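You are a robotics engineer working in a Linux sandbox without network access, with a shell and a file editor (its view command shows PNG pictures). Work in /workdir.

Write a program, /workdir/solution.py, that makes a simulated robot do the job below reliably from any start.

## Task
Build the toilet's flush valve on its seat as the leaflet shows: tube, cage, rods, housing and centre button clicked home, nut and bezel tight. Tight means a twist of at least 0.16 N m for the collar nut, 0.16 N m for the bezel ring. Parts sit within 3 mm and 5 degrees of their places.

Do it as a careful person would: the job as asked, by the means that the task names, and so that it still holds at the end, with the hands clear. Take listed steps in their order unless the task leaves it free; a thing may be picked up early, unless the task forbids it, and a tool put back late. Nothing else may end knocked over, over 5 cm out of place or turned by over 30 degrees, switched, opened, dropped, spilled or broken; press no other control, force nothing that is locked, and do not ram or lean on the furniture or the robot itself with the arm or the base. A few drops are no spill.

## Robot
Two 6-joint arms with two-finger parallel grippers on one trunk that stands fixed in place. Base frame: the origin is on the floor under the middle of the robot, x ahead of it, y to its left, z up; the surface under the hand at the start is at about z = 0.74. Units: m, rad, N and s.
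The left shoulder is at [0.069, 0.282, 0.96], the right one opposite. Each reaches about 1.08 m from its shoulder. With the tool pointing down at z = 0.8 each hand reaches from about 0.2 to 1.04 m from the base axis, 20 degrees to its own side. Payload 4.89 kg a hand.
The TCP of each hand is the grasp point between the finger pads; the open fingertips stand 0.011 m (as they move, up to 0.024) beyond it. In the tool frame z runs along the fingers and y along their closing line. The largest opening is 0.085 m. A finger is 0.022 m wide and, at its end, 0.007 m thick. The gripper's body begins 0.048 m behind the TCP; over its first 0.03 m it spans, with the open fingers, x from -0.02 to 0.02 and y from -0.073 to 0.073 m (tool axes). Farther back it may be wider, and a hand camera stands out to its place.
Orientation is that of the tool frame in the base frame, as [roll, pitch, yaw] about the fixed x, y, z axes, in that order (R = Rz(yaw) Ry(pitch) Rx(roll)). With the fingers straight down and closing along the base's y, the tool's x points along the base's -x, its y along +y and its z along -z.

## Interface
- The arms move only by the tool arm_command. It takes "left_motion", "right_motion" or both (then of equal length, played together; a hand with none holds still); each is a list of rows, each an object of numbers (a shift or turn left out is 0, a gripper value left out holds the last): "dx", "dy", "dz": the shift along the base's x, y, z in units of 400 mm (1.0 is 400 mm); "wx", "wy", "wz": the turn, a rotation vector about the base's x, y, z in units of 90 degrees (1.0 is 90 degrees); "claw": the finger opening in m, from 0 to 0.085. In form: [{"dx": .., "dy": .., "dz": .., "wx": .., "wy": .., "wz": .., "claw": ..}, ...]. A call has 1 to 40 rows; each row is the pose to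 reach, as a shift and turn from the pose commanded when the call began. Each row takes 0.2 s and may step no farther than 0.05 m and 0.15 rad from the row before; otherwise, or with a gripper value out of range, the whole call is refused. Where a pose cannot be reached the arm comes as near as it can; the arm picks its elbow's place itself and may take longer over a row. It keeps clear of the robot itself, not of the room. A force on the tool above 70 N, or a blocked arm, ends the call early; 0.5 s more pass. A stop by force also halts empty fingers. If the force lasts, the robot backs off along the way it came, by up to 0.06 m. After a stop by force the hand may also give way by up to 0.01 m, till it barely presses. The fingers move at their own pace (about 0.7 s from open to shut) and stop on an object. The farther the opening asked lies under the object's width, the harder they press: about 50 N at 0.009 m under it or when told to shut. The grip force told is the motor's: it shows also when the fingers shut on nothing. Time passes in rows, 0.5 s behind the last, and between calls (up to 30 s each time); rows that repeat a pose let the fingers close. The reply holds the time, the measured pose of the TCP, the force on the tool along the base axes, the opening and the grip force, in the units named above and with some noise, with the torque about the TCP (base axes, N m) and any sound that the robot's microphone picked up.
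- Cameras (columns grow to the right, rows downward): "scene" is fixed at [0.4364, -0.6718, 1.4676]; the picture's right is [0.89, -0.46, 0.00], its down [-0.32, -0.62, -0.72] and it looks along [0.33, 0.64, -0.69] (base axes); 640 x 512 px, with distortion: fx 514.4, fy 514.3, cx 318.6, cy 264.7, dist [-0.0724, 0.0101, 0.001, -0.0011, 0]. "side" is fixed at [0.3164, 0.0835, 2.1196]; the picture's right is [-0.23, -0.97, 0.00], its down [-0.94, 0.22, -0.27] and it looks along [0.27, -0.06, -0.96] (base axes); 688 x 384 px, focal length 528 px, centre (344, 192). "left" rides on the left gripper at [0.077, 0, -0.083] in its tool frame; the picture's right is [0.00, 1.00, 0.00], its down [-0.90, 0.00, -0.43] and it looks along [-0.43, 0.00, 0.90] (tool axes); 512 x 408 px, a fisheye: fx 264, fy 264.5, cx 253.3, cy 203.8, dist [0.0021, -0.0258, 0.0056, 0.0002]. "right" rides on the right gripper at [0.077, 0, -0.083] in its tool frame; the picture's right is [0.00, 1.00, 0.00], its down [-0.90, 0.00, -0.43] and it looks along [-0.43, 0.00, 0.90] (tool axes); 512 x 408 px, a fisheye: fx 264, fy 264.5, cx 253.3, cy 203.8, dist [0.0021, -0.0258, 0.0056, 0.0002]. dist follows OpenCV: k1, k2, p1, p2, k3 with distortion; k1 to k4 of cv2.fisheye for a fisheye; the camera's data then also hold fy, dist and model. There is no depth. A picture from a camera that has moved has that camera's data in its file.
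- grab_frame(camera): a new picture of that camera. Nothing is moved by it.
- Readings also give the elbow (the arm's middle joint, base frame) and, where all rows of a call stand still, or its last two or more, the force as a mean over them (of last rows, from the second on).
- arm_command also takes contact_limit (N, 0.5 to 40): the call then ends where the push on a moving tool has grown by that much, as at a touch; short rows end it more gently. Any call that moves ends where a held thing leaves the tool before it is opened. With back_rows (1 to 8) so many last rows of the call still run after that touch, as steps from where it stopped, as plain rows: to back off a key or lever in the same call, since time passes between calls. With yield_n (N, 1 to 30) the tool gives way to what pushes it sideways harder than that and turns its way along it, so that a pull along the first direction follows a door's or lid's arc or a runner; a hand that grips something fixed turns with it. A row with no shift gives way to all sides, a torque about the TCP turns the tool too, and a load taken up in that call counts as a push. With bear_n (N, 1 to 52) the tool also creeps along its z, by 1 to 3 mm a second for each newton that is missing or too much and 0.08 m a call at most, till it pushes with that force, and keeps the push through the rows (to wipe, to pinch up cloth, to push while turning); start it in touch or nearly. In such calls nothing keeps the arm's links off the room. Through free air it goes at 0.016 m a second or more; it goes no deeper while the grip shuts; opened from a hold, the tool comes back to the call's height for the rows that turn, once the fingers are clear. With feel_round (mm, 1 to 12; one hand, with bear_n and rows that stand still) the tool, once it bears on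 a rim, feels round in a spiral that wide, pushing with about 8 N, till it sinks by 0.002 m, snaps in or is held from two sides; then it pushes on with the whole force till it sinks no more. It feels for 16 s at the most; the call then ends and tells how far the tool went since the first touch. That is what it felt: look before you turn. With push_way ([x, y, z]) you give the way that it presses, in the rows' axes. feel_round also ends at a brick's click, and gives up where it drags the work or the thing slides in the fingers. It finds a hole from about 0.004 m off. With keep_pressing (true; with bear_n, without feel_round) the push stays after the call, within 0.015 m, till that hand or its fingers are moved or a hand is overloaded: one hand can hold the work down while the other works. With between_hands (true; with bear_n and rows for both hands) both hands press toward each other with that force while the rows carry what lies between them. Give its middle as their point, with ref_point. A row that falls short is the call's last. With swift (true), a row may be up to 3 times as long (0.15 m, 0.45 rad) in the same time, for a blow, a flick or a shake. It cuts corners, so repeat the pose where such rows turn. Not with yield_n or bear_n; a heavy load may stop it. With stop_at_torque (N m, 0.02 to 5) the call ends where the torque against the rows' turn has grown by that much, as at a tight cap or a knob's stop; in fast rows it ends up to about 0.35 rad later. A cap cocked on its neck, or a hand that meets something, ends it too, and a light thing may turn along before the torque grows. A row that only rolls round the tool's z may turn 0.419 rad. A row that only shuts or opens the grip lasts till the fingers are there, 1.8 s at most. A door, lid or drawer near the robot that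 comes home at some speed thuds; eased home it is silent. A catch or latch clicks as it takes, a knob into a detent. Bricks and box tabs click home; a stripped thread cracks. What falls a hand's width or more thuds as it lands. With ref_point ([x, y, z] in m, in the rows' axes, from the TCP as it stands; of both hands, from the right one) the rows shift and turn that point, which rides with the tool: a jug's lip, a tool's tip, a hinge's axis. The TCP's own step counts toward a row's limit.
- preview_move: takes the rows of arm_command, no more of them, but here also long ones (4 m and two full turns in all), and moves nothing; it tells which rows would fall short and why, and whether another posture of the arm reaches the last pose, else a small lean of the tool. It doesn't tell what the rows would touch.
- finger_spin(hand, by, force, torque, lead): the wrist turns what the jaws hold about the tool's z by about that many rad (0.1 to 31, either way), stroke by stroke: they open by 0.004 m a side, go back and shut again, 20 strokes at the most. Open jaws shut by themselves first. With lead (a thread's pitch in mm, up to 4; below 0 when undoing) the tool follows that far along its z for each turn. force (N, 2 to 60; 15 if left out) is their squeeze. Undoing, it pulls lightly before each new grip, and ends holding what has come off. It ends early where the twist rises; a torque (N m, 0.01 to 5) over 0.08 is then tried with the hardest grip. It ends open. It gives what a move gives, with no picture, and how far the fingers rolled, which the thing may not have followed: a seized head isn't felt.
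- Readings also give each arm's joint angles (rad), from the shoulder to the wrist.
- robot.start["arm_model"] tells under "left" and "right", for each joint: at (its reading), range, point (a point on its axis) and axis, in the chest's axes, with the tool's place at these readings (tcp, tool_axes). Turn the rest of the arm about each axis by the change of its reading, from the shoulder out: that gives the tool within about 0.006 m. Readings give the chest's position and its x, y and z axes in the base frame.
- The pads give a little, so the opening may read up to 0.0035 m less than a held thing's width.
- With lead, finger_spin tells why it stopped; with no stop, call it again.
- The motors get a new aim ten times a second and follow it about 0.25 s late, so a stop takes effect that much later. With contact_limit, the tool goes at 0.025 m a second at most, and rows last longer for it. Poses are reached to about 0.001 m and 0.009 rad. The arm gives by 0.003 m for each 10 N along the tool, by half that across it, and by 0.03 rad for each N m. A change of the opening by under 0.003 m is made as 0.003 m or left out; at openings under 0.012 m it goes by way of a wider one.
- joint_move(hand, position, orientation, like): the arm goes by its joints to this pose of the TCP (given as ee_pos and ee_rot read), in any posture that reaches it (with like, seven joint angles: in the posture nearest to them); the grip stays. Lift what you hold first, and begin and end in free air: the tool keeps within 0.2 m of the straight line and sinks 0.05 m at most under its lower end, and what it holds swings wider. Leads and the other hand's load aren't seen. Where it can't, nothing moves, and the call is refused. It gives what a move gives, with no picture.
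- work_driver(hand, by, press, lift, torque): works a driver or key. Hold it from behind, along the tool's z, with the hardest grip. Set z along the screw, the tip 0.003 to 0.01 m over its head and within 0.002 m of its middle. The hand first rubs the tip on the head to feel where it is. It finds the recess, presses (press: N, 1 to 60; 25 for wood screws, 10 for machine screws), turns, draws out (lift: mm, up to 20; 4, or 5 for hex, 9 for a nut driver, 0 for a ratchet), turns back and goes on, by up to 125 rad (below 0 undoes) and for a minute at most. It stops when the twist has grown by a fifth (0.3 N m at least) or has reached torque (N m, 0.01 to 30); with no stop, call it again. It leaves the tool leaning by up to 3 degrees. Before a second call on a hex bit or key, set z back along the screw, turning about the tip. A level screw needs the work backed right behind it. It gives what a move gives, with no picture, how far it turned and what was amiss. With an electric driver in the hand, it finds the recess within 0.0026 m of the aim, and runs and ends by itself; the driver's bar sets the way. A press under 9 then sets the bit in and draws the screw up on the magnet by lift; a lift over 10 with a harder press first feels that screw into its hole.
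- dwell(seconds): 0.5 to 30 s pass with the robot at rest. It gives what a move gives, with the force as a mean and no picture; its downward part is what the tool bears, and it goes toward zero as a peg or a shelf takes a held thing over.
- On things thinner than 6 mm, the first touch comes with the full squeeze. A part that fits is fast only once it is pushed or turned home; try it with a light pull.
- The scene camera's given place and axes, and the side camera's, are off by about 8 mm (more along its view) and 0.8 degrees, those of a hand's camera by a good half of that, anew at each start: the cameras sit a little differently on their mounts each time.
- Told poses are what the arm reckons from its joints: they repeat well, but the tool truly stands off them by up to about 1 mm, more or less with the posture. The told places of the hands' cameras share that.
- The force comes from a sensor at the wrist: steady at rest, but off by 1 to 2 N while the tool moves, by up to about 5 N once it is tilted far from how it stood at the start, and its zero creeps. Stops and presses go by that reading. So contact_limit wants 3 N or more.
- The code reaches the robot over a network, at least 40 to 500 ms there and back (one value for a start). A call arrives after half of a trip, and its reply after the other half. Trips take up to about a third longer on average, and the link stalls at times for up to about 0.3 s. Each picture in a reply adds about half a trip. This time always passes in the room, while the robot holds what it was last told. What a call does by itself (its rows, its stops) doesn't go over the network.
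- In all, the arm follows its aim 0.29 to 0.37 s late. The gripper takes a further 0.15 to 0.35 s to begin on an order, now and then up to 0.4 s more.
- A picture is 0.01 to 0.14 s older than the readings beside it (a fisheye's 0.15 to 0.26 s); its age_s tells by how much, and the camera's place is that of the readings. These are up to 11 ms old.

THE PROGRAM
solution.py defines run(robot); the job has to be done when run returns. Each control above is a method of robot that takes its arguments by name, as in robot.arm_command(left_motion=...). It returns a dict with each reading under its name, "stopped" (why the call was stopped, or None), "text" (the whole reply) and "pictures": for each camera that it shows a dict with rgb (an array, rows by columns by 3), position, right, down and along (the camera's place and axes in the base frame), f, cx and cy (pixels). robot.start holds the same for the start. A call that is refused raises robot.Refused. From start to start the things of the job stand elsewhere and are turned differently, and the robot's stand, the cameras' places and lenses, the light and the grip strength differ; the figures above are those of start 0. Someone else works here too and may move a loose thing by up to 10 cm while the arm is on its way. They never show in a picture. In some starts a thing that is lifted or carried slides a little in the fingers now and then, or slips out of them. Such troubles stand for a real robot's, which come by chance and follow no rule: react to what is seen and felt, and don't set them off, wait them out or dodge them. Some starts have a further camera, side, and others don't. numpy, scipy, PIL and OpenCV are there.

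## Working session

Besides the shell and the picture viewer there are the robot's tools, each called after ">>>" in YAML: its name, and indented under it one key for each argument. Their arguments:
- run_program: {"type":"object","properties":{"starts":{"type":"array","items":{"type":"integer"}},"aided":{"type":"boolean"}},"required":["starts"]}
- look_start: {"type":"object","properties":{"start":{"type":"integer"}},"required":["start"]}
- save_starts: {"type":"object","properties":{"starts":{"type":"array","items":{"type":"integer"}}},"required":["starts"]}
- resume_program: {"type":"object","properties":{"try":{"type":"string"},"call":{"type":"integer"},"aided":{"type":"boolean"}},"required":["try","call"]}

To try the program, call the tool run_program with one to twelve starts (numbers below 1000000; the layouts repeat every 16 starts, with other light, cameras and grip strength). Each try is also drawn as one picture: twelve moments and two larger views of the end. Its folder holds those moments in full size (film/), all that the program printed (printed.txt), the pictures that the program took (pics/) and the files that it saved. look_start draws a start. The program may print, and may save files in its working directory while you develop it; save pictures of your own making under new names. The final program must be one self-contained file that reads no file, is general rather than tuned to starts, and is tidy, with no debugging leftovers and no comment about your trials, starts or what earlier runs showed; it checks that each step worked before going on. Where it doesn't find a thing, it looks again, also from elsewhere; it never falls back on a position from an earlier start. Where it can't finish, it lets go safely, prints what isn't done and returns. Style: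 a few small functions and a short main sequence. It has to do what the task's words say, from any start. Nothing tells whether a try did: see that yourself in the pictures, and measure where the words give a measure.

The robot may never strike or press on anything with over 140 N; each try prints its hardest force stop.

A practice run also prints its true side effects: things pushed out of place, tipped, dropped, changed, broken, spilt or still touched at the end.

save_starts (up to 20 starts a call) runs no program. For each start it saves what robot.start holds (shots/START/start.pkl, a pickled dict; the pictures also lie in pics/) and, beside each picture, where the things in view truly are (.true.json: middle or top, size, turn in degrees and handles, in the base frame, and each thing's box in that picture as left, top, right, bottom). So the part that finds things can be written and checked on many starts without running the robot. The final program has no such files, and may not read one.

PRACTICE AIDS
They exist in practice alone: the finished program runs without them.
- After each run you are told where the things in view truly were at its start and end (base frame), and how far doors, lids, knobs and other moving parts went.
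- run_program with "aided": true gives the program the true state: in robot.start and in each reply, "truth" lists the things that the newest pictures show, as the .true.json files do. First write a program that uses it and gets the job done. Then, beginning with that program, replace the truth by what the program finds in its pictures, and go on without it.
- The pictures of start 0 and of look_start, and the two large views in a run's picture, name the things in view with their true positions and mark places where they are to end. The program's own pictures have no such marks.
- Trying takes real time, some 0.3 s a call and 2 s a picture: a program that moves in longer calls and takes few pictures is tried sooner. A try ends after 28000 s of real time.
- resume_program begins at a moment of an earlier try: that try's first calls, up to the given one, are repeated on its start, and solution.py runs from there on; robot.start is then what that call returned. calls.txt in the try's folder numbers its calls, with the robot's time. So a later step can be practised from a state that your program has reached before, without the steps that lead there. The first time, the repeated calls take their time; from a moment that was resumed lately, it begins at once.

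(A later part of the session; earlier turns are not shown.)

View /workdir/runs/038_start76/film.png

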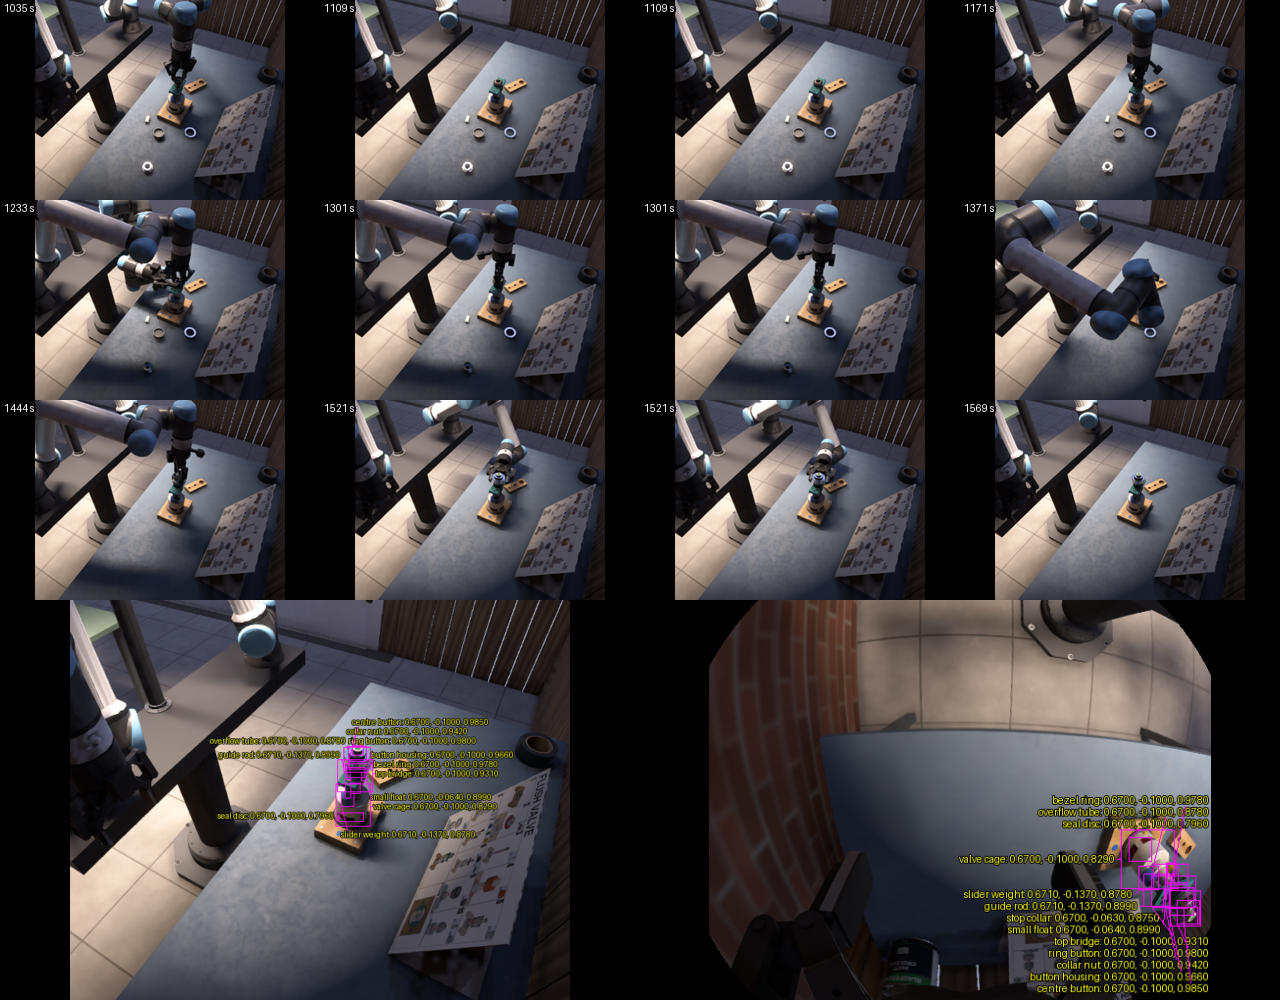

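```bash
cd /workdir && python tmp/mkfinal.py && python -c "import solution" && cp solution.py tmp/final_039.py && grep -nE "open\(|pickle|truth|DEV|say\(|note\(|dev_drop|dump\(" solution.py; diff tmp/final_034.py solution.py | grep -c '^[<>]'; diff tmp/final_034.py solution.py | grep '^>' | cut -c1-150
```

```text
undefined set()
unused {'__add__', '_', '__init__', 'run'}
1559 lines; longest 130 over 130: 0
129
> def spacing(shape, frame, others, rise=0):
>     """The least distance from a solid to the others, which are (shape, pose) pairs, while it rises this far."""
>     lifts = grid([0], [0], np.linspace(0, rise, 1 + int(rise / 10)))[:, None]
>     own = (apply(frame, shape.hull) + lifts).reshape(-1, 3)
>     theirs = (np.vstack([apply(at, other.hull) for other, at in others]) - lifts).reshape(-1, 3)
>     back: float = 0         # the hand comes in along its fingers from this far
>     def slides_past(self, height):
>         """Whether, resting this far over its home, it must be upside down: only then does the nut pass its thread."""
>         return self.name == "collar nut" and height < 3.5
> 
> def agreement(views, shape, frame, others):
>     """How well each edge of the outline lies right on an edge of the pictures; just 0 where those are overlooked."""
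>     return np.concatenate(hits)
> 
> 
> def quality(views, shape, frame, others=()):
>     """The share of the outline that lies right on edges of the pictures."""
>     return agreement(views, shape, frame, others).mean()
>         """Poses up from start and across above the ceiling, and poses down to goal; None if there is no such way.
>             aloft, down = self.drawn_in(line(start, high[0]) + across), self.drawn_in(line(high[1], goal))
>             if (self.reaches(aloft[2:] + down, margin)
>                     and all(self.arm_room(frame, solids) > 0 for frame in self.drawn_in(across[::3]))):
>                 return aloft, down
>         self.astray = None  # the part that is being sought, till it is gripped again
>         unseen = self.astray.foot + 6 + self.astray.shape.height if self.astray else 180 * (len(self.at) < 3)
>         return 18 + max([TABLE + unseen]
>         """While a part is astray, and so may be in the way, the hand comes down gently and stops at a touch."""
>             way = self.way(hand, goal, extra)
>             if way is None:
>             aloft, down = way[0], way[1] + [goal] * 2
>             clear = 1 + np.argmax([frame[2, 3] > self.ceiling() + extra + 20 for frame in aloft + down])
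>             if self.astray and (aloft[-1] - goal)[2, 3] > 5:
>                 arrived = hand.send(aloft + aloft[-1:] * 2, gap, clear) and hand.send(down, gap, contact_limit=10)
>             else:
>                 arrived = hand.send(aloft + down, gap, clear)
>             if arrived and near(hand.pose, goal, 15, 0.1):
> def on_mate(survey, part, home, others):
>     """The best sighting of a part on its mate, judged only by those of its edges that no known thing accounts for."""
>     def share(frame):
>         hits = agreement(survey.nearest(frame), part.shape, frame, others)
>         return hits.sum() / (np.count_nonzero(hits) + 15)
> 
>     rough = max((raised(home, height) for height in np.arange(0, part.way + 1, 1.5)), key=share)
>     frame = refine(survey.nearest(rough), part.shape, rough, (1, 1, 1, 0, 0, 0), None, others)
>     return share(frame), reversed_(part.shape, frame) if part.slides_past((frame - home)[2, 3]) else frame
> 
> 
>     found.append(on_mate(survey, part, bench.home(part), others))
>         guesses = [in_holder(bench.at["holder"] @ pose(yaw=yaw), name) for yaw in (0, np.pi)]
>         found += [(1.3 * quality(survey.nearest(frame), shape, frame, others), frame) for frame in guesses]
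>     bench.astray = stray
> def merit(hand, tool, gap, solids, ceiling, back=0):
>     """How well the hand gets to this pose, going straight down to this far behind it; below 0 it cannot."""
>     rise = max(ceiling + 40 - tool[2, 3], 0)
>     column = [raised(tool, height) for height in np.linspace(0, rise, 5)[1:]]
>     clear = min([AMPLE, room(hand, tool, gap, solids)] + [room(hand, near, gap, solids) - 5 for near in drawn])
>     overhung = clear > 0 and spacing(whole_hand(round(gap)), tool @ pose(z=-back), solids, rise) < clear / 2
>     return -AMPLE if overhung else clear
> def good_turns(hand, frame, grip, turns, gap, solids, ceiling, point, hover, back):
>         clear = merit(hand, tool, gap, solids, ceiling, back)
>         picks = good_turns(hand, frame, grip, turns, part.width + SPARE, solids, ceiling, top, LOOK, part.back)
>                                          solids, ceiling, raised(goal, part.way)[:3, 3], part.way + HOVER - slide, part.back):
> def lift(bench, hand):
>     """Lifts the gripped part, away from anything that it might catch on."""
>     ways = [pose()] + [pose(6 * np.cos(turn), 6 * np.sin(turn)) for turn in EVERY[::3]]
>     solids = [solid for solid in bench.solids("holder") if solid[0].boxes]
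>     aside = max(ways, key=lambda way: min([3] + [spacing(hand.load.shape, way @ raised(hand.source, height), solids)
>                                                  for height in (8, 16, 24)]) - norm(way[:3, 3]) / 10)
>     free = aside @ raised(hand.pose, 2)
>     hand.send(line(hand.pose, free, 3) + line(free, raised(free, 23), 8))
> 
> 
>     """Grips the part; tells whether the plan still held."""
>     bench.astray = None
>     """Puts the gripped part home, unless it has fallen there, and lets it go."""
>     off = (hand.source - plan.goal)[:3, 3]
>     if norm(off[:2]) > 4 or off[2] > SEATED[part.joint]:
>         lift(bench, hand)
>         if not any(lower(plan, align(bench, plan, doubt)) for doubt in (1.45, 1.15)):
>             raise Failed(f"the {part.name} does not go down")
>         if part.slides_past((hand.pose @ hand.held - plan.goal)[2, 3]):
>             print(f"The {part.name} slides past its thread: turning it over.")
>             hand.held = reversed_(part.shape, hand.held)
>             return set_down(bench, hand, reversed_(part.shape, hand.source))
>     plan = choose_grip(bench, replace(part, mate="", floor=height, width=gap, back=LOOK), home, home)
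>             lift(bench, plan.hand)
```

>>> run_program:
  starts: [84,85,86,87,88,89,90,91,92,93]

```text
start 84: the program ran to its end; ended at 1191 s after 348 calls; force stops 0; side effects: none; picture: runs/039_start84/film.png
truly, at the start (base frame, m): seal disc middle [0.787, 0.125, 0.752], turned 27.0 degrees; ring float middle [0.475, 0.111, 0.755], turned 146.0 degrees; stop collar middle [0.808, 0.391, 0.748], turned 38.0 degrees; small float middle [0.807, 0.271, 0.756], turned 175.0 degrees; slider weight middle [0.505, 0.372, 0.751], turned -139.0 degrees; top bridge middle [0.798, -0.066, 0.745], turned -175.0 degrees; ring button middle [0.483, -0.125, 0.754], turned -109.0 degrees; overflow tube middle [0.618, 0.386, 0.83], turned -61.0 degrees; valve cage middle [0.492, 0.238, 0.786], turned -2.0 degrees; guide rod middle [0.642, 0.344, 0.787], turned -61.0 degrees; guide rod middle [0.662, 0.308, 0.787], turned -61.0 degrees; collar nut middle [0.724, -0.311, 0.746], turned -117.0 degrees; button housing middle [0.556, -0.173, 0.756], turned 96.0 degrees; centre button middle [0.506, -0.041, 0.75], turned 79.0 degrees; bezel ring middle [0.723, -0.171, 0.747], turned 113.0 degrees; parts holder middle [0.639, 0.35, 0.751], turned -61.0 degrees
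truly, at the end (base frame, m): seal disc middle [0.62, 0.05, 0.796], turned 29.0 degrees; ring float middle [0.619, 0.05, 0.823], turned -91.0 degrees; stop collar middle [0.62, 0.087, 0.875], turned -52.0 degrees; small float middle [0.62, 0.087, 0.899], turned 100.0 degrees; slider weight middle [0.62, 0.014, 0.878], turned -78.0 degrees; top bridge middle [0.62, 0.051, 0.931], turned -90.0 degrees; ring button middle [0.62, 0.05, 0.98], turned -101.0 degrees; overflow tube middle [0.62, 0.05, 0.878], turned -92.0 degrees; valve cage middle [0.62, 0.05, 0.829], turned -90.0 degrees; guide rod middle [0.62, 0.013, 0.899], turned 15.0 degrees; guide rod middle [0.62, 0.087, 0.899], turned -105.0 degrees; collar nut middle [0.62, 0.05, 0.942], turned -66.0 degrees; button housing middle [0.62, 0.05, 0.966], turned 102.0 degrees; centre button middle [0.62, 0.05, 0.985], turned 66.0 degrees; bezel ring middle [0.62, 0.05, 0.978], turned 128.0 degrees; parts holder middle [0.639, 0.35, 0.751], turned -61.0 degrees
The valve is built.

start 85: the program ran to its end; ended at 1219 s after 374 calls; force stops 0; side effects: none; picture: runs/039_start85/film.png
truly, at the start (base frame, m): seal disc middle [0.46, 0.277, 0.752], turned -14.0 degrees; ring float middle [0.843, 0.241, 0.755], turned -4.0 degrees; stop collar middle [0.693, 0.356, 0.748], turned -153.0 degrees; small float middle [0.453, 0.115, 0.756], turned -83.0 degrees; slider weight middle [0.601, 0.344, 0.751], turned 103.0 degrees; top bridge middle [0.584, -0.265, 0.745], turned 133.0 degrees; ring button middle [0.489, -0.373, 0.754], turned 18.0 degrees; overflow tube middle [0.625, 0.26, 0.83], turned -89.0 degrees; valve cage middle [0.768, -0.041, 0.786], turned 118.0 degrees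; guide rod middle [0.627, 0.212, 0.787], turned -89.0 degrees; guide rod middle [0.628, 0.17, 0.787], turned -89.0 degrees; collar nut middle [0.525, 0.097, 0.746], turned -23.0 degrees; button housing middle [0.644, -0.386, 0.756], turned 173.0 degrees; centre button middle [0.685, -0.172, 0.75], turned -141.0 degrees; bezel ring middle [0.491, -0.075, 0.747], turned 92.0 degrees; parts holder middle [0.626, 0.218, 0.751], turned -89.0 degrees
truly, at the end (base frame, m): seal disc middle [0.62, -0.049, 0.796], turned -37.0 degrees; ring float middle [0.619, -0.05, 0.823], turned -26.0 degrees; stop collar middle [0.621, -0.013, 0.875], turned 133.0 degrees; small float middle [0.62, -0.013, 0.899], turned -142.0 degrees; slider weight middle [0.62, -0.087, 0.878], turned 178.0 degrees; top bridge middle [0.62, -0.05, 0.931], turned -90.0 degrees; ring button middle [0.62, -0.05, 0.98], turned 44.0 degrees; overflow tube middle [0.62, -0.049, 0.878], turned -116.0 degrees; valve cage middle [0.62, -0.05, 0.829], turned 90.0 degrees; guide rod middle [0.62, -0.087, 0.899], turned -48.0 degrees; guide rod middle [0.62, -0.013, 0.899], turned -105.0 degrees; collar nut middle [0.62, -0.049, 0.942], turned -40.0 degrees; button housing middle [0.62, -0.049, 0.966], turned -160.0 degrees; centre button middle [0.62, -0.049, 0.985], turned -63.0 degrees; bezel ring middle [0.62, -0.049, 0.978], turned 81.0 degrees
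The valve is built.

start 86: the program ran to its end; ended at 1080 s after 340 calls; force stops 0; side effects: none; picture: runs/039_start86/film.png
truly, at the start (base frame, m): seal disc middle [0.91, 0.394, 0.752], turned -76.0 degrees; ring float middle [0.623, 0.269, 0.755], turned 120.0 degrees; stop collar middle [0.535, 0.415, 0.748], turned -53.0 degrees; small float middle [0.817, 0.193, 0.756], turned -114.0 degrees; slider weight middle [0.566, 0.536, 0.751], turned -124.0 degrees; top bridge middle [0.555, -0.097, 0.745], turned 81.0 degrees; ring button middle [0.543, 0.064, 0.754], turned 125.0 degrees; overflow tube middle [0.765, 0.384, 0.83], turned -70.0 degrees; valve cage middle [0.816, 0.084, 0.786], turned -13.0 degrees; guide rod middle [0.782, 0.339, 0.787], turned -70.0 degrees; guide rod middle [0.796, 0.3, 0.787], turned -70.0 degrees; collar nut middle [0.587, -0.216, 0.746], turned 27.0 degrees; button housing middle [0.758, -0.028, 0.756], turned -87.0 degrees; centre button middle [0.816, -0.167, 0.75], turned -146.0 degrees; bezel ring middle [0.523, 0.155, 0.747], turned -73.0 degrees; parts holder middle [0.779, 0.345, 0.751], turned -70.0 degrees
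truly, at the end (base frame, m): seal disc middle [0.67, 0.1, 0.796], turned -81.0 degrees; ring float middle [0.671, 0.1, 0.823], turned 129.0 degrees; stop collar middle [0.67, 0.137, 0.875], turned -143.0 degrees; small float middle [0.67, 0.136, 0.899], turned 171.0 degrees; slider weight middle [0.67, 0.063, 0.878], turned -78.0 degrees; top bridge middle [0.67, 0.1, 0.931], turned 90.0 degrees; ring button middle [0.67, 0.1, 0.98], turned 123.0 degrees; overflow tube middle [0.67, 0.1, 0.878], turned -83.0 degrees; valve cage middle [0.67, 0.1, 0.829], turned -90.0 degrees; guide rod middle [0.67, 0.063, 0.899], turned 1.0 degrees; guide rod middle [0.67, 0.137, 0.899], turned -105.0 degrees; collar nut middle [0.67, 0.1, 0.942], turned 89.0 degrees; button housing middle [0.67, 0.1, 0.966], turned -57.0 degrees; centre button middle [0.67, 0.1, 0.985], turned -61.0 degrees; bezel ring middle [0.67, 0.1, 0.978], turned -65.0 degrees
The valve is built.

start 87: the program ran to its end; ended at 2827 s after 772 calls; force stops 0; side effects: dual small on the floor; picture: runs/039_start87/film.png
truly, at the start (base frame, m): seal disc middle [0.563, 0.062, 0.752], turned 159.0 degrees; ring float middle [0.649, 0.523, 0.755], turned 36.0 degrees; stop collar middle [0.808, 0.458, 0.748], turned -113.0 degrees; small float middle [0.694, 0.401, 0.756], turned 5.0 degrees; slider weight middle [0.643, 0.385, 0.751], turned 56.0 degrees; top bridge middle [0.774, -0.128, 0.745], turned -69.0 degrees; ring button middle [0.746, -0.329, 0.754], turned -110.0 degrees; overflow tube middle [0.786, 0.323, 0.83], turned -115.0 degrees; valve cage middle [0.603, 0.206, 0.786], turned 170.0 degrees; guide rod middle [0.766, 0.28, 0.787], turned -115.0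 degrees; guide rod middle [0.748, 0.242, 0.787], turned -115.0 degrees; collar nut middle [0.877, 0.201, 0.746], turned -175.0 degrees; button housing middle [0.637, -0.242, 0.756], turned 177.0 degrees; centre button middle [0.887, 0.017, 0.75], turned -44.0 degrees; bezel ring middle [0.654, -0.127, 0.747], turned 174.0 degrees; parts holder middle [0.768, 0.285, 0.751], turned -115.0 degrees
truly, at the end (base frame, m): seal disc middle [0.719, 0.05, 0.796], turned -179.0 degrees; ring float middle [0.719, 0.05, 0.823], turned 73.0 degrees; stop collar middle [0.72, 0.087, 0.875], turned 158.0 degrees; small float middle [0.721, 0.087, 0.899], turned -85.0 degrees; slider weight middle [0.72, 0.013, 0.878], turned 120.0 degrees; top bridge middle [0.72, 0.05, 0.931], turned 91.0 degrees; ring button middle [0.719, 0.05, 0.98], turned -80.0 degrees; overflow tube middle [0.719, 0.05, 0.878], turned -129.0 degrees; valve cage middle [0.72, 0.05, 0.829], turned 90.0 degrees; guide rod middle [0.72, 0.013, 0.899], turned -46.0 degrees; guide rod middle [0.72, 0.087, 0.899], turned 130.0 degrees; collar nut middle [0.719, 0.05, 0.942], turned 154.0 degrees; button housing middle [0.719, 0.05, 0.966], turned -152.0 degrees; centre button middle [0.077, -0.32, 0.01], turned 95.0 degrees; bezel ring middle [0.653, -0.13, 0.747], turned 172.0 degrees
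Trying again: the centre button slipped out of the fingers.
Trying again: the centre button slipped out of the fingers.
Trying again: the centre button is not where it was.
Trying again: the centre button is not where it was.
Trying again: the centre button is not where it was.
Trying again: the centre button is not where it was.
Trying again: the centre button was not gripped.
Trying again: the centre button was not gripped.
Trying again: the centre button is not where it was.
Stopped: the centre button could not be fitted. Not done: centre button, bezel ring.

start 88: the program ran to its end; ended at 2758 s after 621 calls; force stops 0; side effects: dual cage on the floor; picture: runs/039_start88/film.png
truly, at the start (base frame, m): seal disc middle [0.398, 0.092, 0.752], turned -160.0 degrees; ring float middle [0.412, 0.528, 0.755], turned 48.0 degrees; stop collar middle [0.49, 0.503, 0.748], turned -151.0 degrees; small float middle [0.45, 0.365, 0.756], turned -64.0 degrees; slider weight middle [0.341, 0.267, 0.751], turned -152.0 degrees; top bridge middle [0.55, -0.342, 0.745], turned 75.0 degrees; ring button middle [0.406, -0.09, 0.754], turned -154.0 degrees; overflow tube middle [0.706, 0.247, 0.83], turned -109.0 degrees; valve cage middle [0.424, 0.247, 0.786], turned -91.0 degrees; guide rod middle [0.69, 0.202, 0.787], turned -109.0 degrees; guide rod middle [0.676, 0.162, 0.787], turned -109.0 degrees; collar nut middle [0.71, 0.06, 0.746], turned -64.0 degrees; button housing middle [0.503, -0.168, 0.756], turned 80.0 degrees; centre button middle [0.387, -0.203, 0.75], turned 114.0 degrees; bezel ring middle [0.663, -0.068, 0.747], turned -12.0 degrees; parts holder middle [0.692, 0.208, 0.751], turned -109.0 degrees
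truly, at the end (base frame, m): seal disc middle [0.519, 0.05, 0.796], turned -150.0 degrees; ring float middle [0.52, 0.051, 0.823], turned -30.0 degrees; stop collar middle [0.49, 0.503, 0.748], turned -151.0 degrees; small float middle [0.45, 0.365, 0.756], turned -64.0 degrees; slider weight middle [0.341, 0.267, 0.751], turned -152.0 degrees; top bridge middle [0.55, -0.342, 0.745], turned 75.0 degrees; ring button middle [0.406, -0.09, 0.754], turned -154.0 degrees; overflow tube middle [0.519, 0.05, 0.878], turned -135.0 degrees; valve cage middle [-0.326, 1.055, 0.041], turned -166.0 degrees; guide rod middle [0.69, 0.202, 0.787], turned -109.0 degrees; guide rod middle [0.676, 0.162, 0.787], turned -109.0 degrees; collar nut middle [0.71, 0.06, 0.746], turned -64.0 degrees; button housing middle [0.503, -0.168, 0.756], turned 80.0 degrees; centre button middle [0.387, -0.203, 0.75], turned 114.0 degrees; bezel ring middle [0.663, -0.068, 0.747], turned -12.0 degrees
Trying again: the seal disc slipped out of the fingers.
Trying again: the seal disc slipped out of the fingers.
Trying again: the valve cage slipped out of the fingers.
Trying again: the valve cage was not found.
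Trying again: the valve cage was not found.
Trying again: the valve cage was not found.
Trying again: the valve cage was not found.
Trying again: the valve cage was not found.
Trying again: the valve cage does not come to lie handy.
Trying again: the valve cage was not found.
Trying again: the valve cage was not found.
Stopped: the valve cage could not be fitted. Not done: valve cage, first rod, second rod, slider weight, stop collar, small float, top bridge, collar nut, button housing, ring button, centre button, bezel ring.

start 89: the program ran to its end; ended at 1154 s after 345 calls; force stops 0; side effects: none; picture: runs/039_start89/film.png
truly, at the start (base frame, m): seal disc middle [0.583, 0.05, 0.752], turned 159.0 degrees; ring float middle [0.805, 0.112, 0.755], turned 37.0 degrees; stop collar middle [0.789, 0.299, 0.748], turned 106.0 degrees; small float middle [0.547, 0.189, 0.756], turned -37.0 degrees; slider weight middle [0.581, 0.25, 0.751], turned -162.0 degrees; top bridge middle [0.674, -0.225, 0.745], turned 101.0 degrees; ring button middle [0.697, -0.348, 0.754], turned -144.0 degrees; overflow tube middle [0.71, 0.244, 0.83], turned -121.0 degrees; valve cage middle [0.863, -0.008, 0.786], turned 112.0 degrees; guide rod middle [0.685, 0.203, 0.787], turned -121.0 degrees; guide rod middle [0.663, 0.167, 0.787], turned -121.0 degrees; collar nut middle [0.582, -0.112, 0.746], turned -26.0 degrees; button housing middle [0.753, -0.187, 0.756], turned -159.0 degrees; centre button middle [0.875, -0.367, 0.75], turned -136.0 degrees; bezel ring middle [0.853, -0.235, 0.747], turned 175.0 degrees; parts holder middle [0.688, 0.208, 0.751], turned -121.0 degrees
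truly, at the end (base frame, m): seal disc middle [0.719, -0.05, 0.796], turned 169.0 degrees; ring float middle [0.719, -0.049, 0.823], turned 33.0 degrees; stop collar middle [0.72, -0.013, 0.875], turned 31.0 degrees; small float middle [0.72, -0.013, 0.899], turned -98.0 degrees; slider weight middle [0.72, -0.087, 0.878], turned -133.0 degrees; top bridge middle [0.72, -0.05, 0.931], turned -89.0 degrees; ring button middle [0.719, -0.05, 0.98], turned -127.0 degrees; overflow tube middle [0.719, -0.05, 0.878], turned -142.0 degrees; valve cage middle [0.72, -0.05, 0.829], turned 90.0 degrees; guide rod middle [0.72, -0.087, 0.899], turned -45.0 degrees; guide rod middle [0.72, -0.013, 0.899], turned 164.0 degrees; collar nut middle [0.719, -0.05, 0.942], turned 22.0 degrees; button housing middle [0.719, -0.05, 0.966], turned -142.0 degrees; centre button middle [0.719, -0.05, 0.985], turned -59.0 degrees; bezel ring middle [0.719, -0.05, 0.978], turned -161.0 degrees
The valve is built.

start 90: the program ran to its end; ended at 1716 s after 519 calls; force stops 0; side effects: none; picture: runs/039_start90/film.png
truly, at the start (base frame, m): seal disc middle [0.752, -0.117, 0.752], turned -47.0 degrees; ring float middle [0.506, 0.053, 0.755], turned 107.0 degrees; stop collar middle [0.583, 0.141, 0.748], turned 69.0 degrees; small float middle [0.816, 0.081, 0.756], turned -111.0 degrees; slider weight middle [0.525, 0.205, 0.751], turned -83.0 degrees; top bridge middle [0.505, -0.159, 0.745], turned -117.0 degrees; ring button middle [0.64, -0.247, 0.754], turned 33.0 degrees; overflow tube middle [0.696, 0.269, 0.83], turned -85.0 degrees; valve cage middle [0.696, 0.075, 0.786], turned 109.0 degrees; guide rod middle [0.7, 0.221, 0.787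], turned -85.0 degrees; guide rod middle [0.704, 0.18, 0.787], turned -85.0 degrees; collar nut middle [0.597, -0.409, 0.746], turned 7.0 degrees; button housing middle [0.643, -0.333, 0.756], turned -32.0 degrees; centre button middle [0.486, -0.299, 0.75], turned -39.0 degrees; bezel ring middle [0.599, -0.543, 0.747], turned 97.0 degrees; parts holder middle [0.7, 0.227, 0.751], turned -85.0 degrees
truly, at the end (base frame, m): seal disc middle [0.62, -0.099, 0.796], turned -26.0 degrees; ring float middle [0.62, -0.099, 0.823], turned 147.0 degrees; stop collar middle [0.621, -0.063, 0.875], turned 10.0 degrees; small float middle [0.621, -0.063, 0.899], turned -171.0 degrees; slider weight middle [0.62, -0.137, 0.878], turned -54.0 degrees; top bridge middle [0.62, -0.1, 0.931], turned -90.0 degrees; ring button middle [0.62, -0.099, 0.98], turned 49.0 degrees; overflow tube middle [0.62, -0.099, 0.878], turned -101.0 degrees; valve cage middle [0.62, -0.1, 0.829], turned 90.0 degrees; guide rod middle [0.62, -0.137, 0.899], turned -4.0 degrees; guide rod middle [0.62, -0.063, 0.899], turned -106.0 degrees; collar nut middle [0.62, -0.099, 0.942], turned 94.0 degrees; button housing middle [0.62, -0.099, 0.966], turned -19.0 degrees; centre button middle [0.62, -0.099, 0.985], turned -47.0 degrees; bezel ring middle [0.62, -0.099, 0.978], turned -87.0 degrees
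Trying again: the valve cage was not gripped.
Trying again: the bezel ring slipped out of the fingers.
Trying again: the bezel ring slipped out of the fingers.
The valve is built.

start 91: the program ran to its end; ended at 1455 s after 440 calls; force stops 0; side effects: none; picture: runs/039_start91/film.png
truly, at the start (base frame, m): seal disc middle [0.659, 0.17, 0.752], turned 40.0 degrees; ring float middle [0.421, 0.284, 0.755], turned 50.0 degrees; stop collar middle [0.422, 0.143, 0.748], turned -24.0 degrees; small float middle [0.73, 0.029, 0.756], turned -52.0 degrees; slider weight middle [0.502, 0.111, 0.751], turned 167.0 degrees; top bridge middle [0.486, -0.273, 0.745], turned -108.0 degrees; ring button middle [0.43, -0.445, 0.754], turned 33.0 degrees; overflow tube middle [0.547, 0.287, 0.83], turned -95.0 degrees; valve cage middle [0.695, -0.093, 0.786], turned 5.0 degrees; guide rod middle [0.543, 0.239, 0.787], turned -95.0 degrees; guide rod middle [0.54, 0.197, 0.787], turned -95.0 degrees; collar nut middle [0.645, -0.228, 0.746], turned -8.0 degrees; button housing middle [0.458, -0.053, 0.756], turned 11.0 degrees; centre button middle [0.393, -0.255, 0.75], turned 18.0 degrees; bezel ring middle [0.738, -0.244, 0.747], turned 171.0 degrees; parts holder middle [0.544, 0.245, 0.751], turned -95.0 degrees
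truly, at the end (base frame, m): seal disc middle [0.57, -0.05, 0.796], turned 37.0 degrees; ring float middle [0.569, -0.05, 0.823], turned 62.0 degrees; stop collar middle [0.57, -0.013, 0.875], turned -84.0 degrees; small float middle [0.57, -0.013, 0.899], turned -112.0 degrees; slider weight middle [0.57, -0.086, 0.878], turned -163.0 degrees; top bridge middle [0.57, -0.05, 0.931], turned -90.0 degrees; ring button middle [0.57, -0.05, 0.98], turned 93.0 degrees; overflow tube middle [0.57, -0.05, 0.878], turned -110.0 degrees; valve cage middle [0.57, -0.05, 0.829], turned -90.0 degrees; guide rod middle [0.57, -0.087, 0.899], turned -60.0 degrees; guide rod middle [0.57, -0.013, 0.899], turned 150.0 degrees; collar nut middle [0.57, -0.05, 0.942], turned 55.0 degrees; button housing middle [0.57, -0.05, 0.966], turned 11.0 degrees; centre button middle [0.57, -0.05, 0.985], turned 46.0 degrees; bezel ring middle [0.57, -0.05, 0.978], turned -150.0 degrees; parts holder middle [0.544, 0.245, 0.751], turned -95.0 degrees
Trying again: the valve cage is not where it was.
Trying again: the small float was not found.
Trying again: the small float was not found.
The valve is built.

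start 92: the program ran to its end; ended at 1191 s after 346 calls; force stops 0; side effects: none; picture: runs/039_start92/film.png
truly, at the start (base frame, m): seal disc middle [0.816, -0.055, 0.752], turned 158.0 degrees; ring float middle [0.51, -0.11, 0.755], turned -124.0 degrees; stop collar middle [0.592, 0.211, 0.748], turned -54.0 degrees; small float middle [0.786, 0.328, 0.756], turned -50.0 degrees; slider weight middle [0.573, 0.279, 0.751], turned -83.0 degrees; top bridge middle [0.569, -0.004, 0.745], turned -84.0 degrees; ring button middle [0.699, -0.434, 0.754], turned 52.0 degrees; overflow tube middle [0.721, 0.156, 0.83], turned -120.0 degrees; valve cage middle [0.827, 0.178, 0.786], turned -96.0 degrees; guide rod middle [0.697, 0.115, 0.787], turned -120.0 degrees; guide rod middle [0.676, 0.078, 0.787], turned -120.0 degrees; collar nut middle [0.542, -0.344, 0.746], turned 29.0 degrees; button housing middle [0.664, -0.27, 0.756], turned -25.0 degrees; centre button middle [0.572, -0.219, 0.75], turned 106.0 degrees; bezel ring middle [0.791, -0.188, 0.747], turned 32.0 degrees; parts holder middle [0.7, 0.12, 0.751], turned -120.0 degrees
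truly, at the end (base frame, m): seal disc middle [0.67, -0.1, 0.796], turned 163.0 degrees; ring float middle [0.671, -0.1, 0.823], turned 118.0 degrees; stop collar middle [0.67, -0.063, 0.875], turned -113.0 degrees; small float middle [0.671, -0.063, 0.899], turned -125.0 degrees; slider weight middle [0.67, -0.137, 0.878], turned -9.0 degrees; top bridge middle [0.671, -0.1, 0.931], turned -91.0 degrees; ring button middle [0.671, -0.1, 0.98], turned 75.0 degrees; overflow tube middle [0.67, -0.1, 0.878], turned -134.0 degrees; valve cage middle [0.67, -0.1, 0.829], turned -90.0 degrees; guide rod middle [0.67, -0.137, 0.899], turned -67.0 degrees; guide rod middle [0.67, -0.063, 0.899], turned 150.0 degrees; collar nut middle [0.67, -0.1, 0.942], turned 83.0 degrees; button housing middle [0.67, -0.1, 0.966], turned -16.0 degrees; centre button middle [0.67, -0.1, 0.985], turned -67.0 degrees; bezel ring middle [0.67, -0.1, 0.978], turned 34.0 degrees
The valve is built.

start 93: the program ran to its end; ended at 1271 s after 374 calls; force stops 0; side effects: none; picture: runs/039_start93/film.png
truly, at the start (base frame, m): seal disc middle [0.844, 0.236, 0.752], turned -83.0 degrees; ring float middle [0.653, 0.114, 0.755], turned -169.0 degrees; stop collar middle [0.551, 0.335, 0.748], turned -99.0 degrees; small float middle [0.822, 0.358, 0.756], turned 14.0 degrees; slider weight middle [0.828, 0.041, 0.751], turned -105.0 degrees; top bridge middle [0.53, -0.435, 0.745], turned -123.0 degrees; ring button middle [0.799, -0.298, 0.754], turned 61.0 degrees; overflow tube middle [0.614, 0.319, 0.83], turned -65.0 degrees; valve cage middle [0.527, -0.053, 0.786], turned 30.0 degrees; guide rod middle [0.635, 0.276, 0.787], turned -65.0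 degrees; guide rod middle [0.653, 0.238, 0.787], turned -65.0 degrees; collar nut middle [0.775, -0.053, 0.746], turned -100.0 degrees; button housing middle [0.609, -0.303, 0.756], turned -5.0 degrees; centre button middle [0.641, -0.485, 0.75], turned 147.0 degrees; bezel ring middle [0.686, -0.21, 0.747], turned 167.0 degrees; parts holder middle [0.632, 0.281, 0.751], turned -65.0 degrees
truly, at the end (base frame, m): seal disc middle [0.67, -0.051, 0.796], turned -56.0 degrees; ring float middle [0.67, -0.051, 0.823], turned -141.0 degrees; stop collar middle [0.67, -0.013, 0.875], turned -174.0 degrees; small float middle [0.67, -0.013, 0.899], turned -61.0 degrees; slider weight middle [0.67, -0.086, 0.878], turned -15.0 degrees; top bridge middle [0.671, -0.05, 0.931], turned -90.0 degrees; ring button middle [0.67, -0.051, 0.98], turned 79.0 degrees; overflow tube middle [0.67, -0.051, 0.878], turned -94.0 degrees; valve cage middle [0.67, -0.05, 0.829], turned 90.0 degrees; guide rod middle [0.67, -0.087, 0.899], turned 15.0 degrees; guide rod middle [0.67, -0.013, 0.899], turned -104.0 degrees; collar nut middle [0.67, -0.051, 0.942], turned -21.0 degrees; button housing middle [0.67, -0.051, 0.966], turned 12.0 degrees; centre button middle [0.67, -0.051, 0.985], turned -57.0 degrees; bezel ring middle [0.67, -0.051, 0.978], turned -170.0 degrees; parts holder middle [0.632, 0.281, 0.751], turned -65.0 degrees
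Trying again: the seal disc is not where it was.
The valve is built.
```

```bash
cd /workdir; ls runs/039_start87/pics | grep png | tr '\n' ' ' | cut -c1-2200; echo; echo; ls runs/039_start88/pics | grep png | tr '\n' ' ' | cut -c1-1500; echo; awk '{printf "%s:%s%s ", $1,$2,substr($4,1,1)}' runs/039_start88/calls.txt | cut -c1-3000
```

```text
000_left.png 000_right.png 000_scene.png 000_side.png 004_left.png 007_left.png 010_left.png 013_left.png 015_left.png 021_left.png 024_left.png 026_left.png 029_left.png 032_left.png 034_left.png 037_left.png 042_right.png 045_right.png 048_right.png 052_right.png 056_right.png 059_right.png 061_right.png 064_right.png 066_right.png 069_right.png 071_right.png 075_left.png 081_left.png 084_left.png 091_left.png 097_left.png 099_left.png 107_left.png 113_left.png 115_left.png 125_left.png 131_left.png 133_left.png 146_left.png 152_left.png 154_left.png 162_left.png 168_left.png 170_left.png 179_left.png 184_left.png 186_left.png 193_left.png 199_left.png 201_left.png 207_left.png 213_left.png 215_left.png 231_right.png 237_right.png 239_right.png 247_left.png 252_left.png 255_left.png 302_right.png 308_right.png 310_right.png 318_right.png 324_right.png 326_right.png 332_right.png 338_right.png 347_left.png 353_left.png 356_left.png 359_left.png 363_left.png 366_left.png 369_left.png 373_right.png 376_right.png 379_right.png 382_right.png 385_right.png 389_right.png 393_right.png 400_right.png 406_right.png 410_left.png 419_left.png 422_left.png 425_left.png 428_left.png 431_left.png 434_left.png 438_right.png 442_right.png 445_right.png 448_right.png 451_right.png 454_right.png 459_left.png 462_left.png 465_left.png 468_left.png 471_left.png 474_left.png 477_left.png 481_right.png 484_right.png 487_right.png 490_right.png 494_right.png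 497_right.png 501_left.png 504_left.png 507_left.png 511_left.png 514_left.png 517_left.png 521_right.png 524_right.png 528_right.png 532_left.png 535_left.png 538_left.png 541_left.png 544_left.png 547_left.png 550_left.png 554_right.png 558_right.png 561_right.png 564_right.png 567_right.png 570_right.png 573_right.png 576_right.png 579_right.png 584_left.png 587_left.png 590_left.png 593_left.png 596_left.png 600_left.png 604_right.png 608_left.png 611_left.png 614_left.png 617_left.png 620_left.png 623_left.png 627_right.png 630_right.png 634_right.png 637_right.png 640_right.png 643_right.png 646_right.png 650_left.png 653_left.png 656_left.png 659_left.png 662_left.png 666_left.png 670_right.png 673_right.png 676_right.png 


000_left.png 000_right.png 000_scene.png 000_side.png 005_left.png 008_left.png 011_left.png 014_left.png 016_left.png 020_left.png 023_left.png 025_left.png 028_left.png 030_left.png 033_left.png 035_left.png 040_right.png 043_right.png 046_right.png 050_right.png 054_right.png 057_right.png 059_right.png 061_right.png 064_right.png 067_right.png 069_right.png 073_left.png 080_left.png 083_left.png 085_left.png 087_left.png 090_left.png 092_left.png 096_right.png 098_right.png 100_right.png 102_right.png 105_right.png 107_right.png 112_left.png 119_left.png 121_left.png 124_left.png 126_left.png 128_left.png 130_left.png 134_right.png 136_right.png 138_right.png 140_right.png 142_right.png 145_right.png 149_right.png 155_right.png 157_right.png 165_left.png 170_left.png 172_left.png 181_left.png 187_left.png 189_left.png 197_left.png 203_left.png 205_left.png 207_left.png 210_left.png 212_left.png 214_left.png 217_right.png 219_right.png 221_right.png 223_right.png 226_right.png 228_right.png 232_right.png 235_right.png 238_right.png 242_right.png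 245_right.png 248_right.png 253_left.png 256_left.png 259_left.png 262_left.png 264_left.png 266_left.png 268_left.png 270_left.png 272_left.png 275_right.png 277_right.png 279_right.png 281_right.png 283_right.png 286_right.png 289_right.png 293_right.png 296_right.png 300_right.png 303_right.png 306_right.png 311_left.png 314_left.png 317_left.png 320_left.png 322_left.png 324_left.png 326_left.png 328_left.png 330_left.png 333_r

1:5.7a 2:11.1a 3:11.2g 4:18.3a 5:18.5g 6:24.9a 7:24.9g 8:31.3a 9:31.4g 10:35.6a 11:35.7g 12:44.5a 13:49.2a 14:49.3g 15:57.4a 16:57.4g 17:60.8a 18:60.9g 19:64.5a 20:64.6g 21:69.0a 22:69.1g 23:72.7a 24:72.8g 25:76.2a 26:76.2g 27:83.8a 28:91.3a 29:91.4g 30:97.8a 31:97.9g 32:104.3a 33:104.3g 34:113.2a 35:115.7a 36:115.8g 37:124.6a 38:129.3a 39:129.4g 40:137.4a 41:137.5g 42:140.9a 43:141.0g 44:144.6a 45:144.7g 46:149.0a 47:149.1g 48:152.5a 49:152.6g 50:156.0a 51:156.1g 52:189.5a 53:196.9a 54:197.0g 55:202.2a 56:204.4a 57:206.9a 58:208.5a 59:212.1a 60:212.1g 61:215.5a 62:215.6g 63:219.2a 64:219.3g 65:223.7a 66:223.8g 67:227.2a 68:227.2g 69:230.6a 70:230.7g 71:233.9a 72:239.8a 73:239.9g 74:243.3a 75:243.4g 76:247.0a 77:247.1g 78:251.5a 79:251.6g 80:255.2a 81:255.3g 82:258.7a 83:258.9g 84:292.8a 85:299.0a 86:305.4a 87:305.4g 88:310.7a 89:313.1a 90:315.6a 91:317.2a 92:320.7a 93:320.8g 94:324.2a 95:324.3g 96:327.7a 97:327.8g 98:332.1a 99:332.2g 100:335.6a 101:335.7g 102:339.1a 103:339.2g 104:342.2a 105:348.3a 106:348.4g 107:351.8a 108:351.9g 109:355.5a 110:355.6g 111:359.9a 112:360.0g 113:363.6a 114:363.7g 115:367.1a 116:367.2g 117:403.2a 118:409.5a 119:409.6g 120:414.8a 121:417.0a 122:419.5a 123:424.9a 124:424.9g 125:427.3a 126:427.4g 127:429.2a 128:431.2a 129:432.8a 130:435.1a 131:442.9a 132:449.2a 133:449.3g 134:454.5a 135:456.2a 136:458.8a 137:463.7a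 138:463.8g 139:466.2a 140:466.2g 141:468.0a 142:470.6a 143:473.4a 144:474.9a 145:477.3a 146:486.2a 147:487.3a 148:487.4g 149:492.6a 150:494.1a 151:496.7a 152:504.8a 153:504.9g 154:507.3a 155:507.4g 156:509.1a 157:517.9a 158:525.6a 159:526.9a 160:529.3a 161:535.0a 162:535.1g 163:540.7a 164:542.2a 165:544.8a 166:548.3a 167:553.8a 168:553.9g 169:557.3a 170:557.4g 171:561.0a 172:561.1g 173:565.5a 174:565.6g 175:569.0a 176:569.0g 177:572.4a 178:572.5g 179:575.7a 180:581.6a 181:581.7g 182:585.1a 183:585.2g 184:588.8a 185:588.9g 186:593.3a 187:593.4g 188:597.0a 189:597.1g 190:600.5a 191:600.5g 192:635.3a 193:639.6a 194:639.7g 195:644.7a 196:646.6a 197:646.7g 198:651.3a 199:655.6a 200:655.7g 201:693.5a 202:699.1a 203:699.2g 204:704.8a 205:710.4a 206:710.5g 207:715.9a 208:721.5a 209:721.6g 210:758.6a 211:763.9a 212:768.1a 213:768.2g 214:773.2a 215:774.9a 216:775.0g 217:779.6a 218:783.8a 219:783.9g 220:819.3a 221:819.4g 222:822.8a 223:822.9g 224:826.2a 225:826.3g 226:830.7a 227:830.8g 228:834.4a 229:834.5g 230:837.9a 231:838.0g 232:840.9a 233:847.1a 234:847.2g 235:850.6a 236:850.7g 237:854.3a 238:854.3g 239:858.7a 240:858.8g 241:862.2a 242:862.3g 243:865.7a 244:865.8g 245:900.6a 246:904.9a 247:905.0g 248:910.2a 249:912.1a 250:912.2g 251:916.8a 252:921.1a 253:921.2g 254:959.0a 255:963.3a 256:963.4g 257:968.4a 258:970.3a 259:970.4g 260:975.0a 261:979.3a 262:979.4g 263:1016.5a 264:1022.8a 265:1027.6a 266:1027.7g 267:1032.9a 268:1037.8a 269:1037.8g 270:1043.0a 271:1047.9a 272:1048.0g 273:1084.0a 274:1084.1g 275:1087.5a 276:1087.5g 277:1090.9a 278:1091.0g 279:1095.4a 280:1095.5g 281:1098.9a 282:1099.0g 283:1102.4a 284:11
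```

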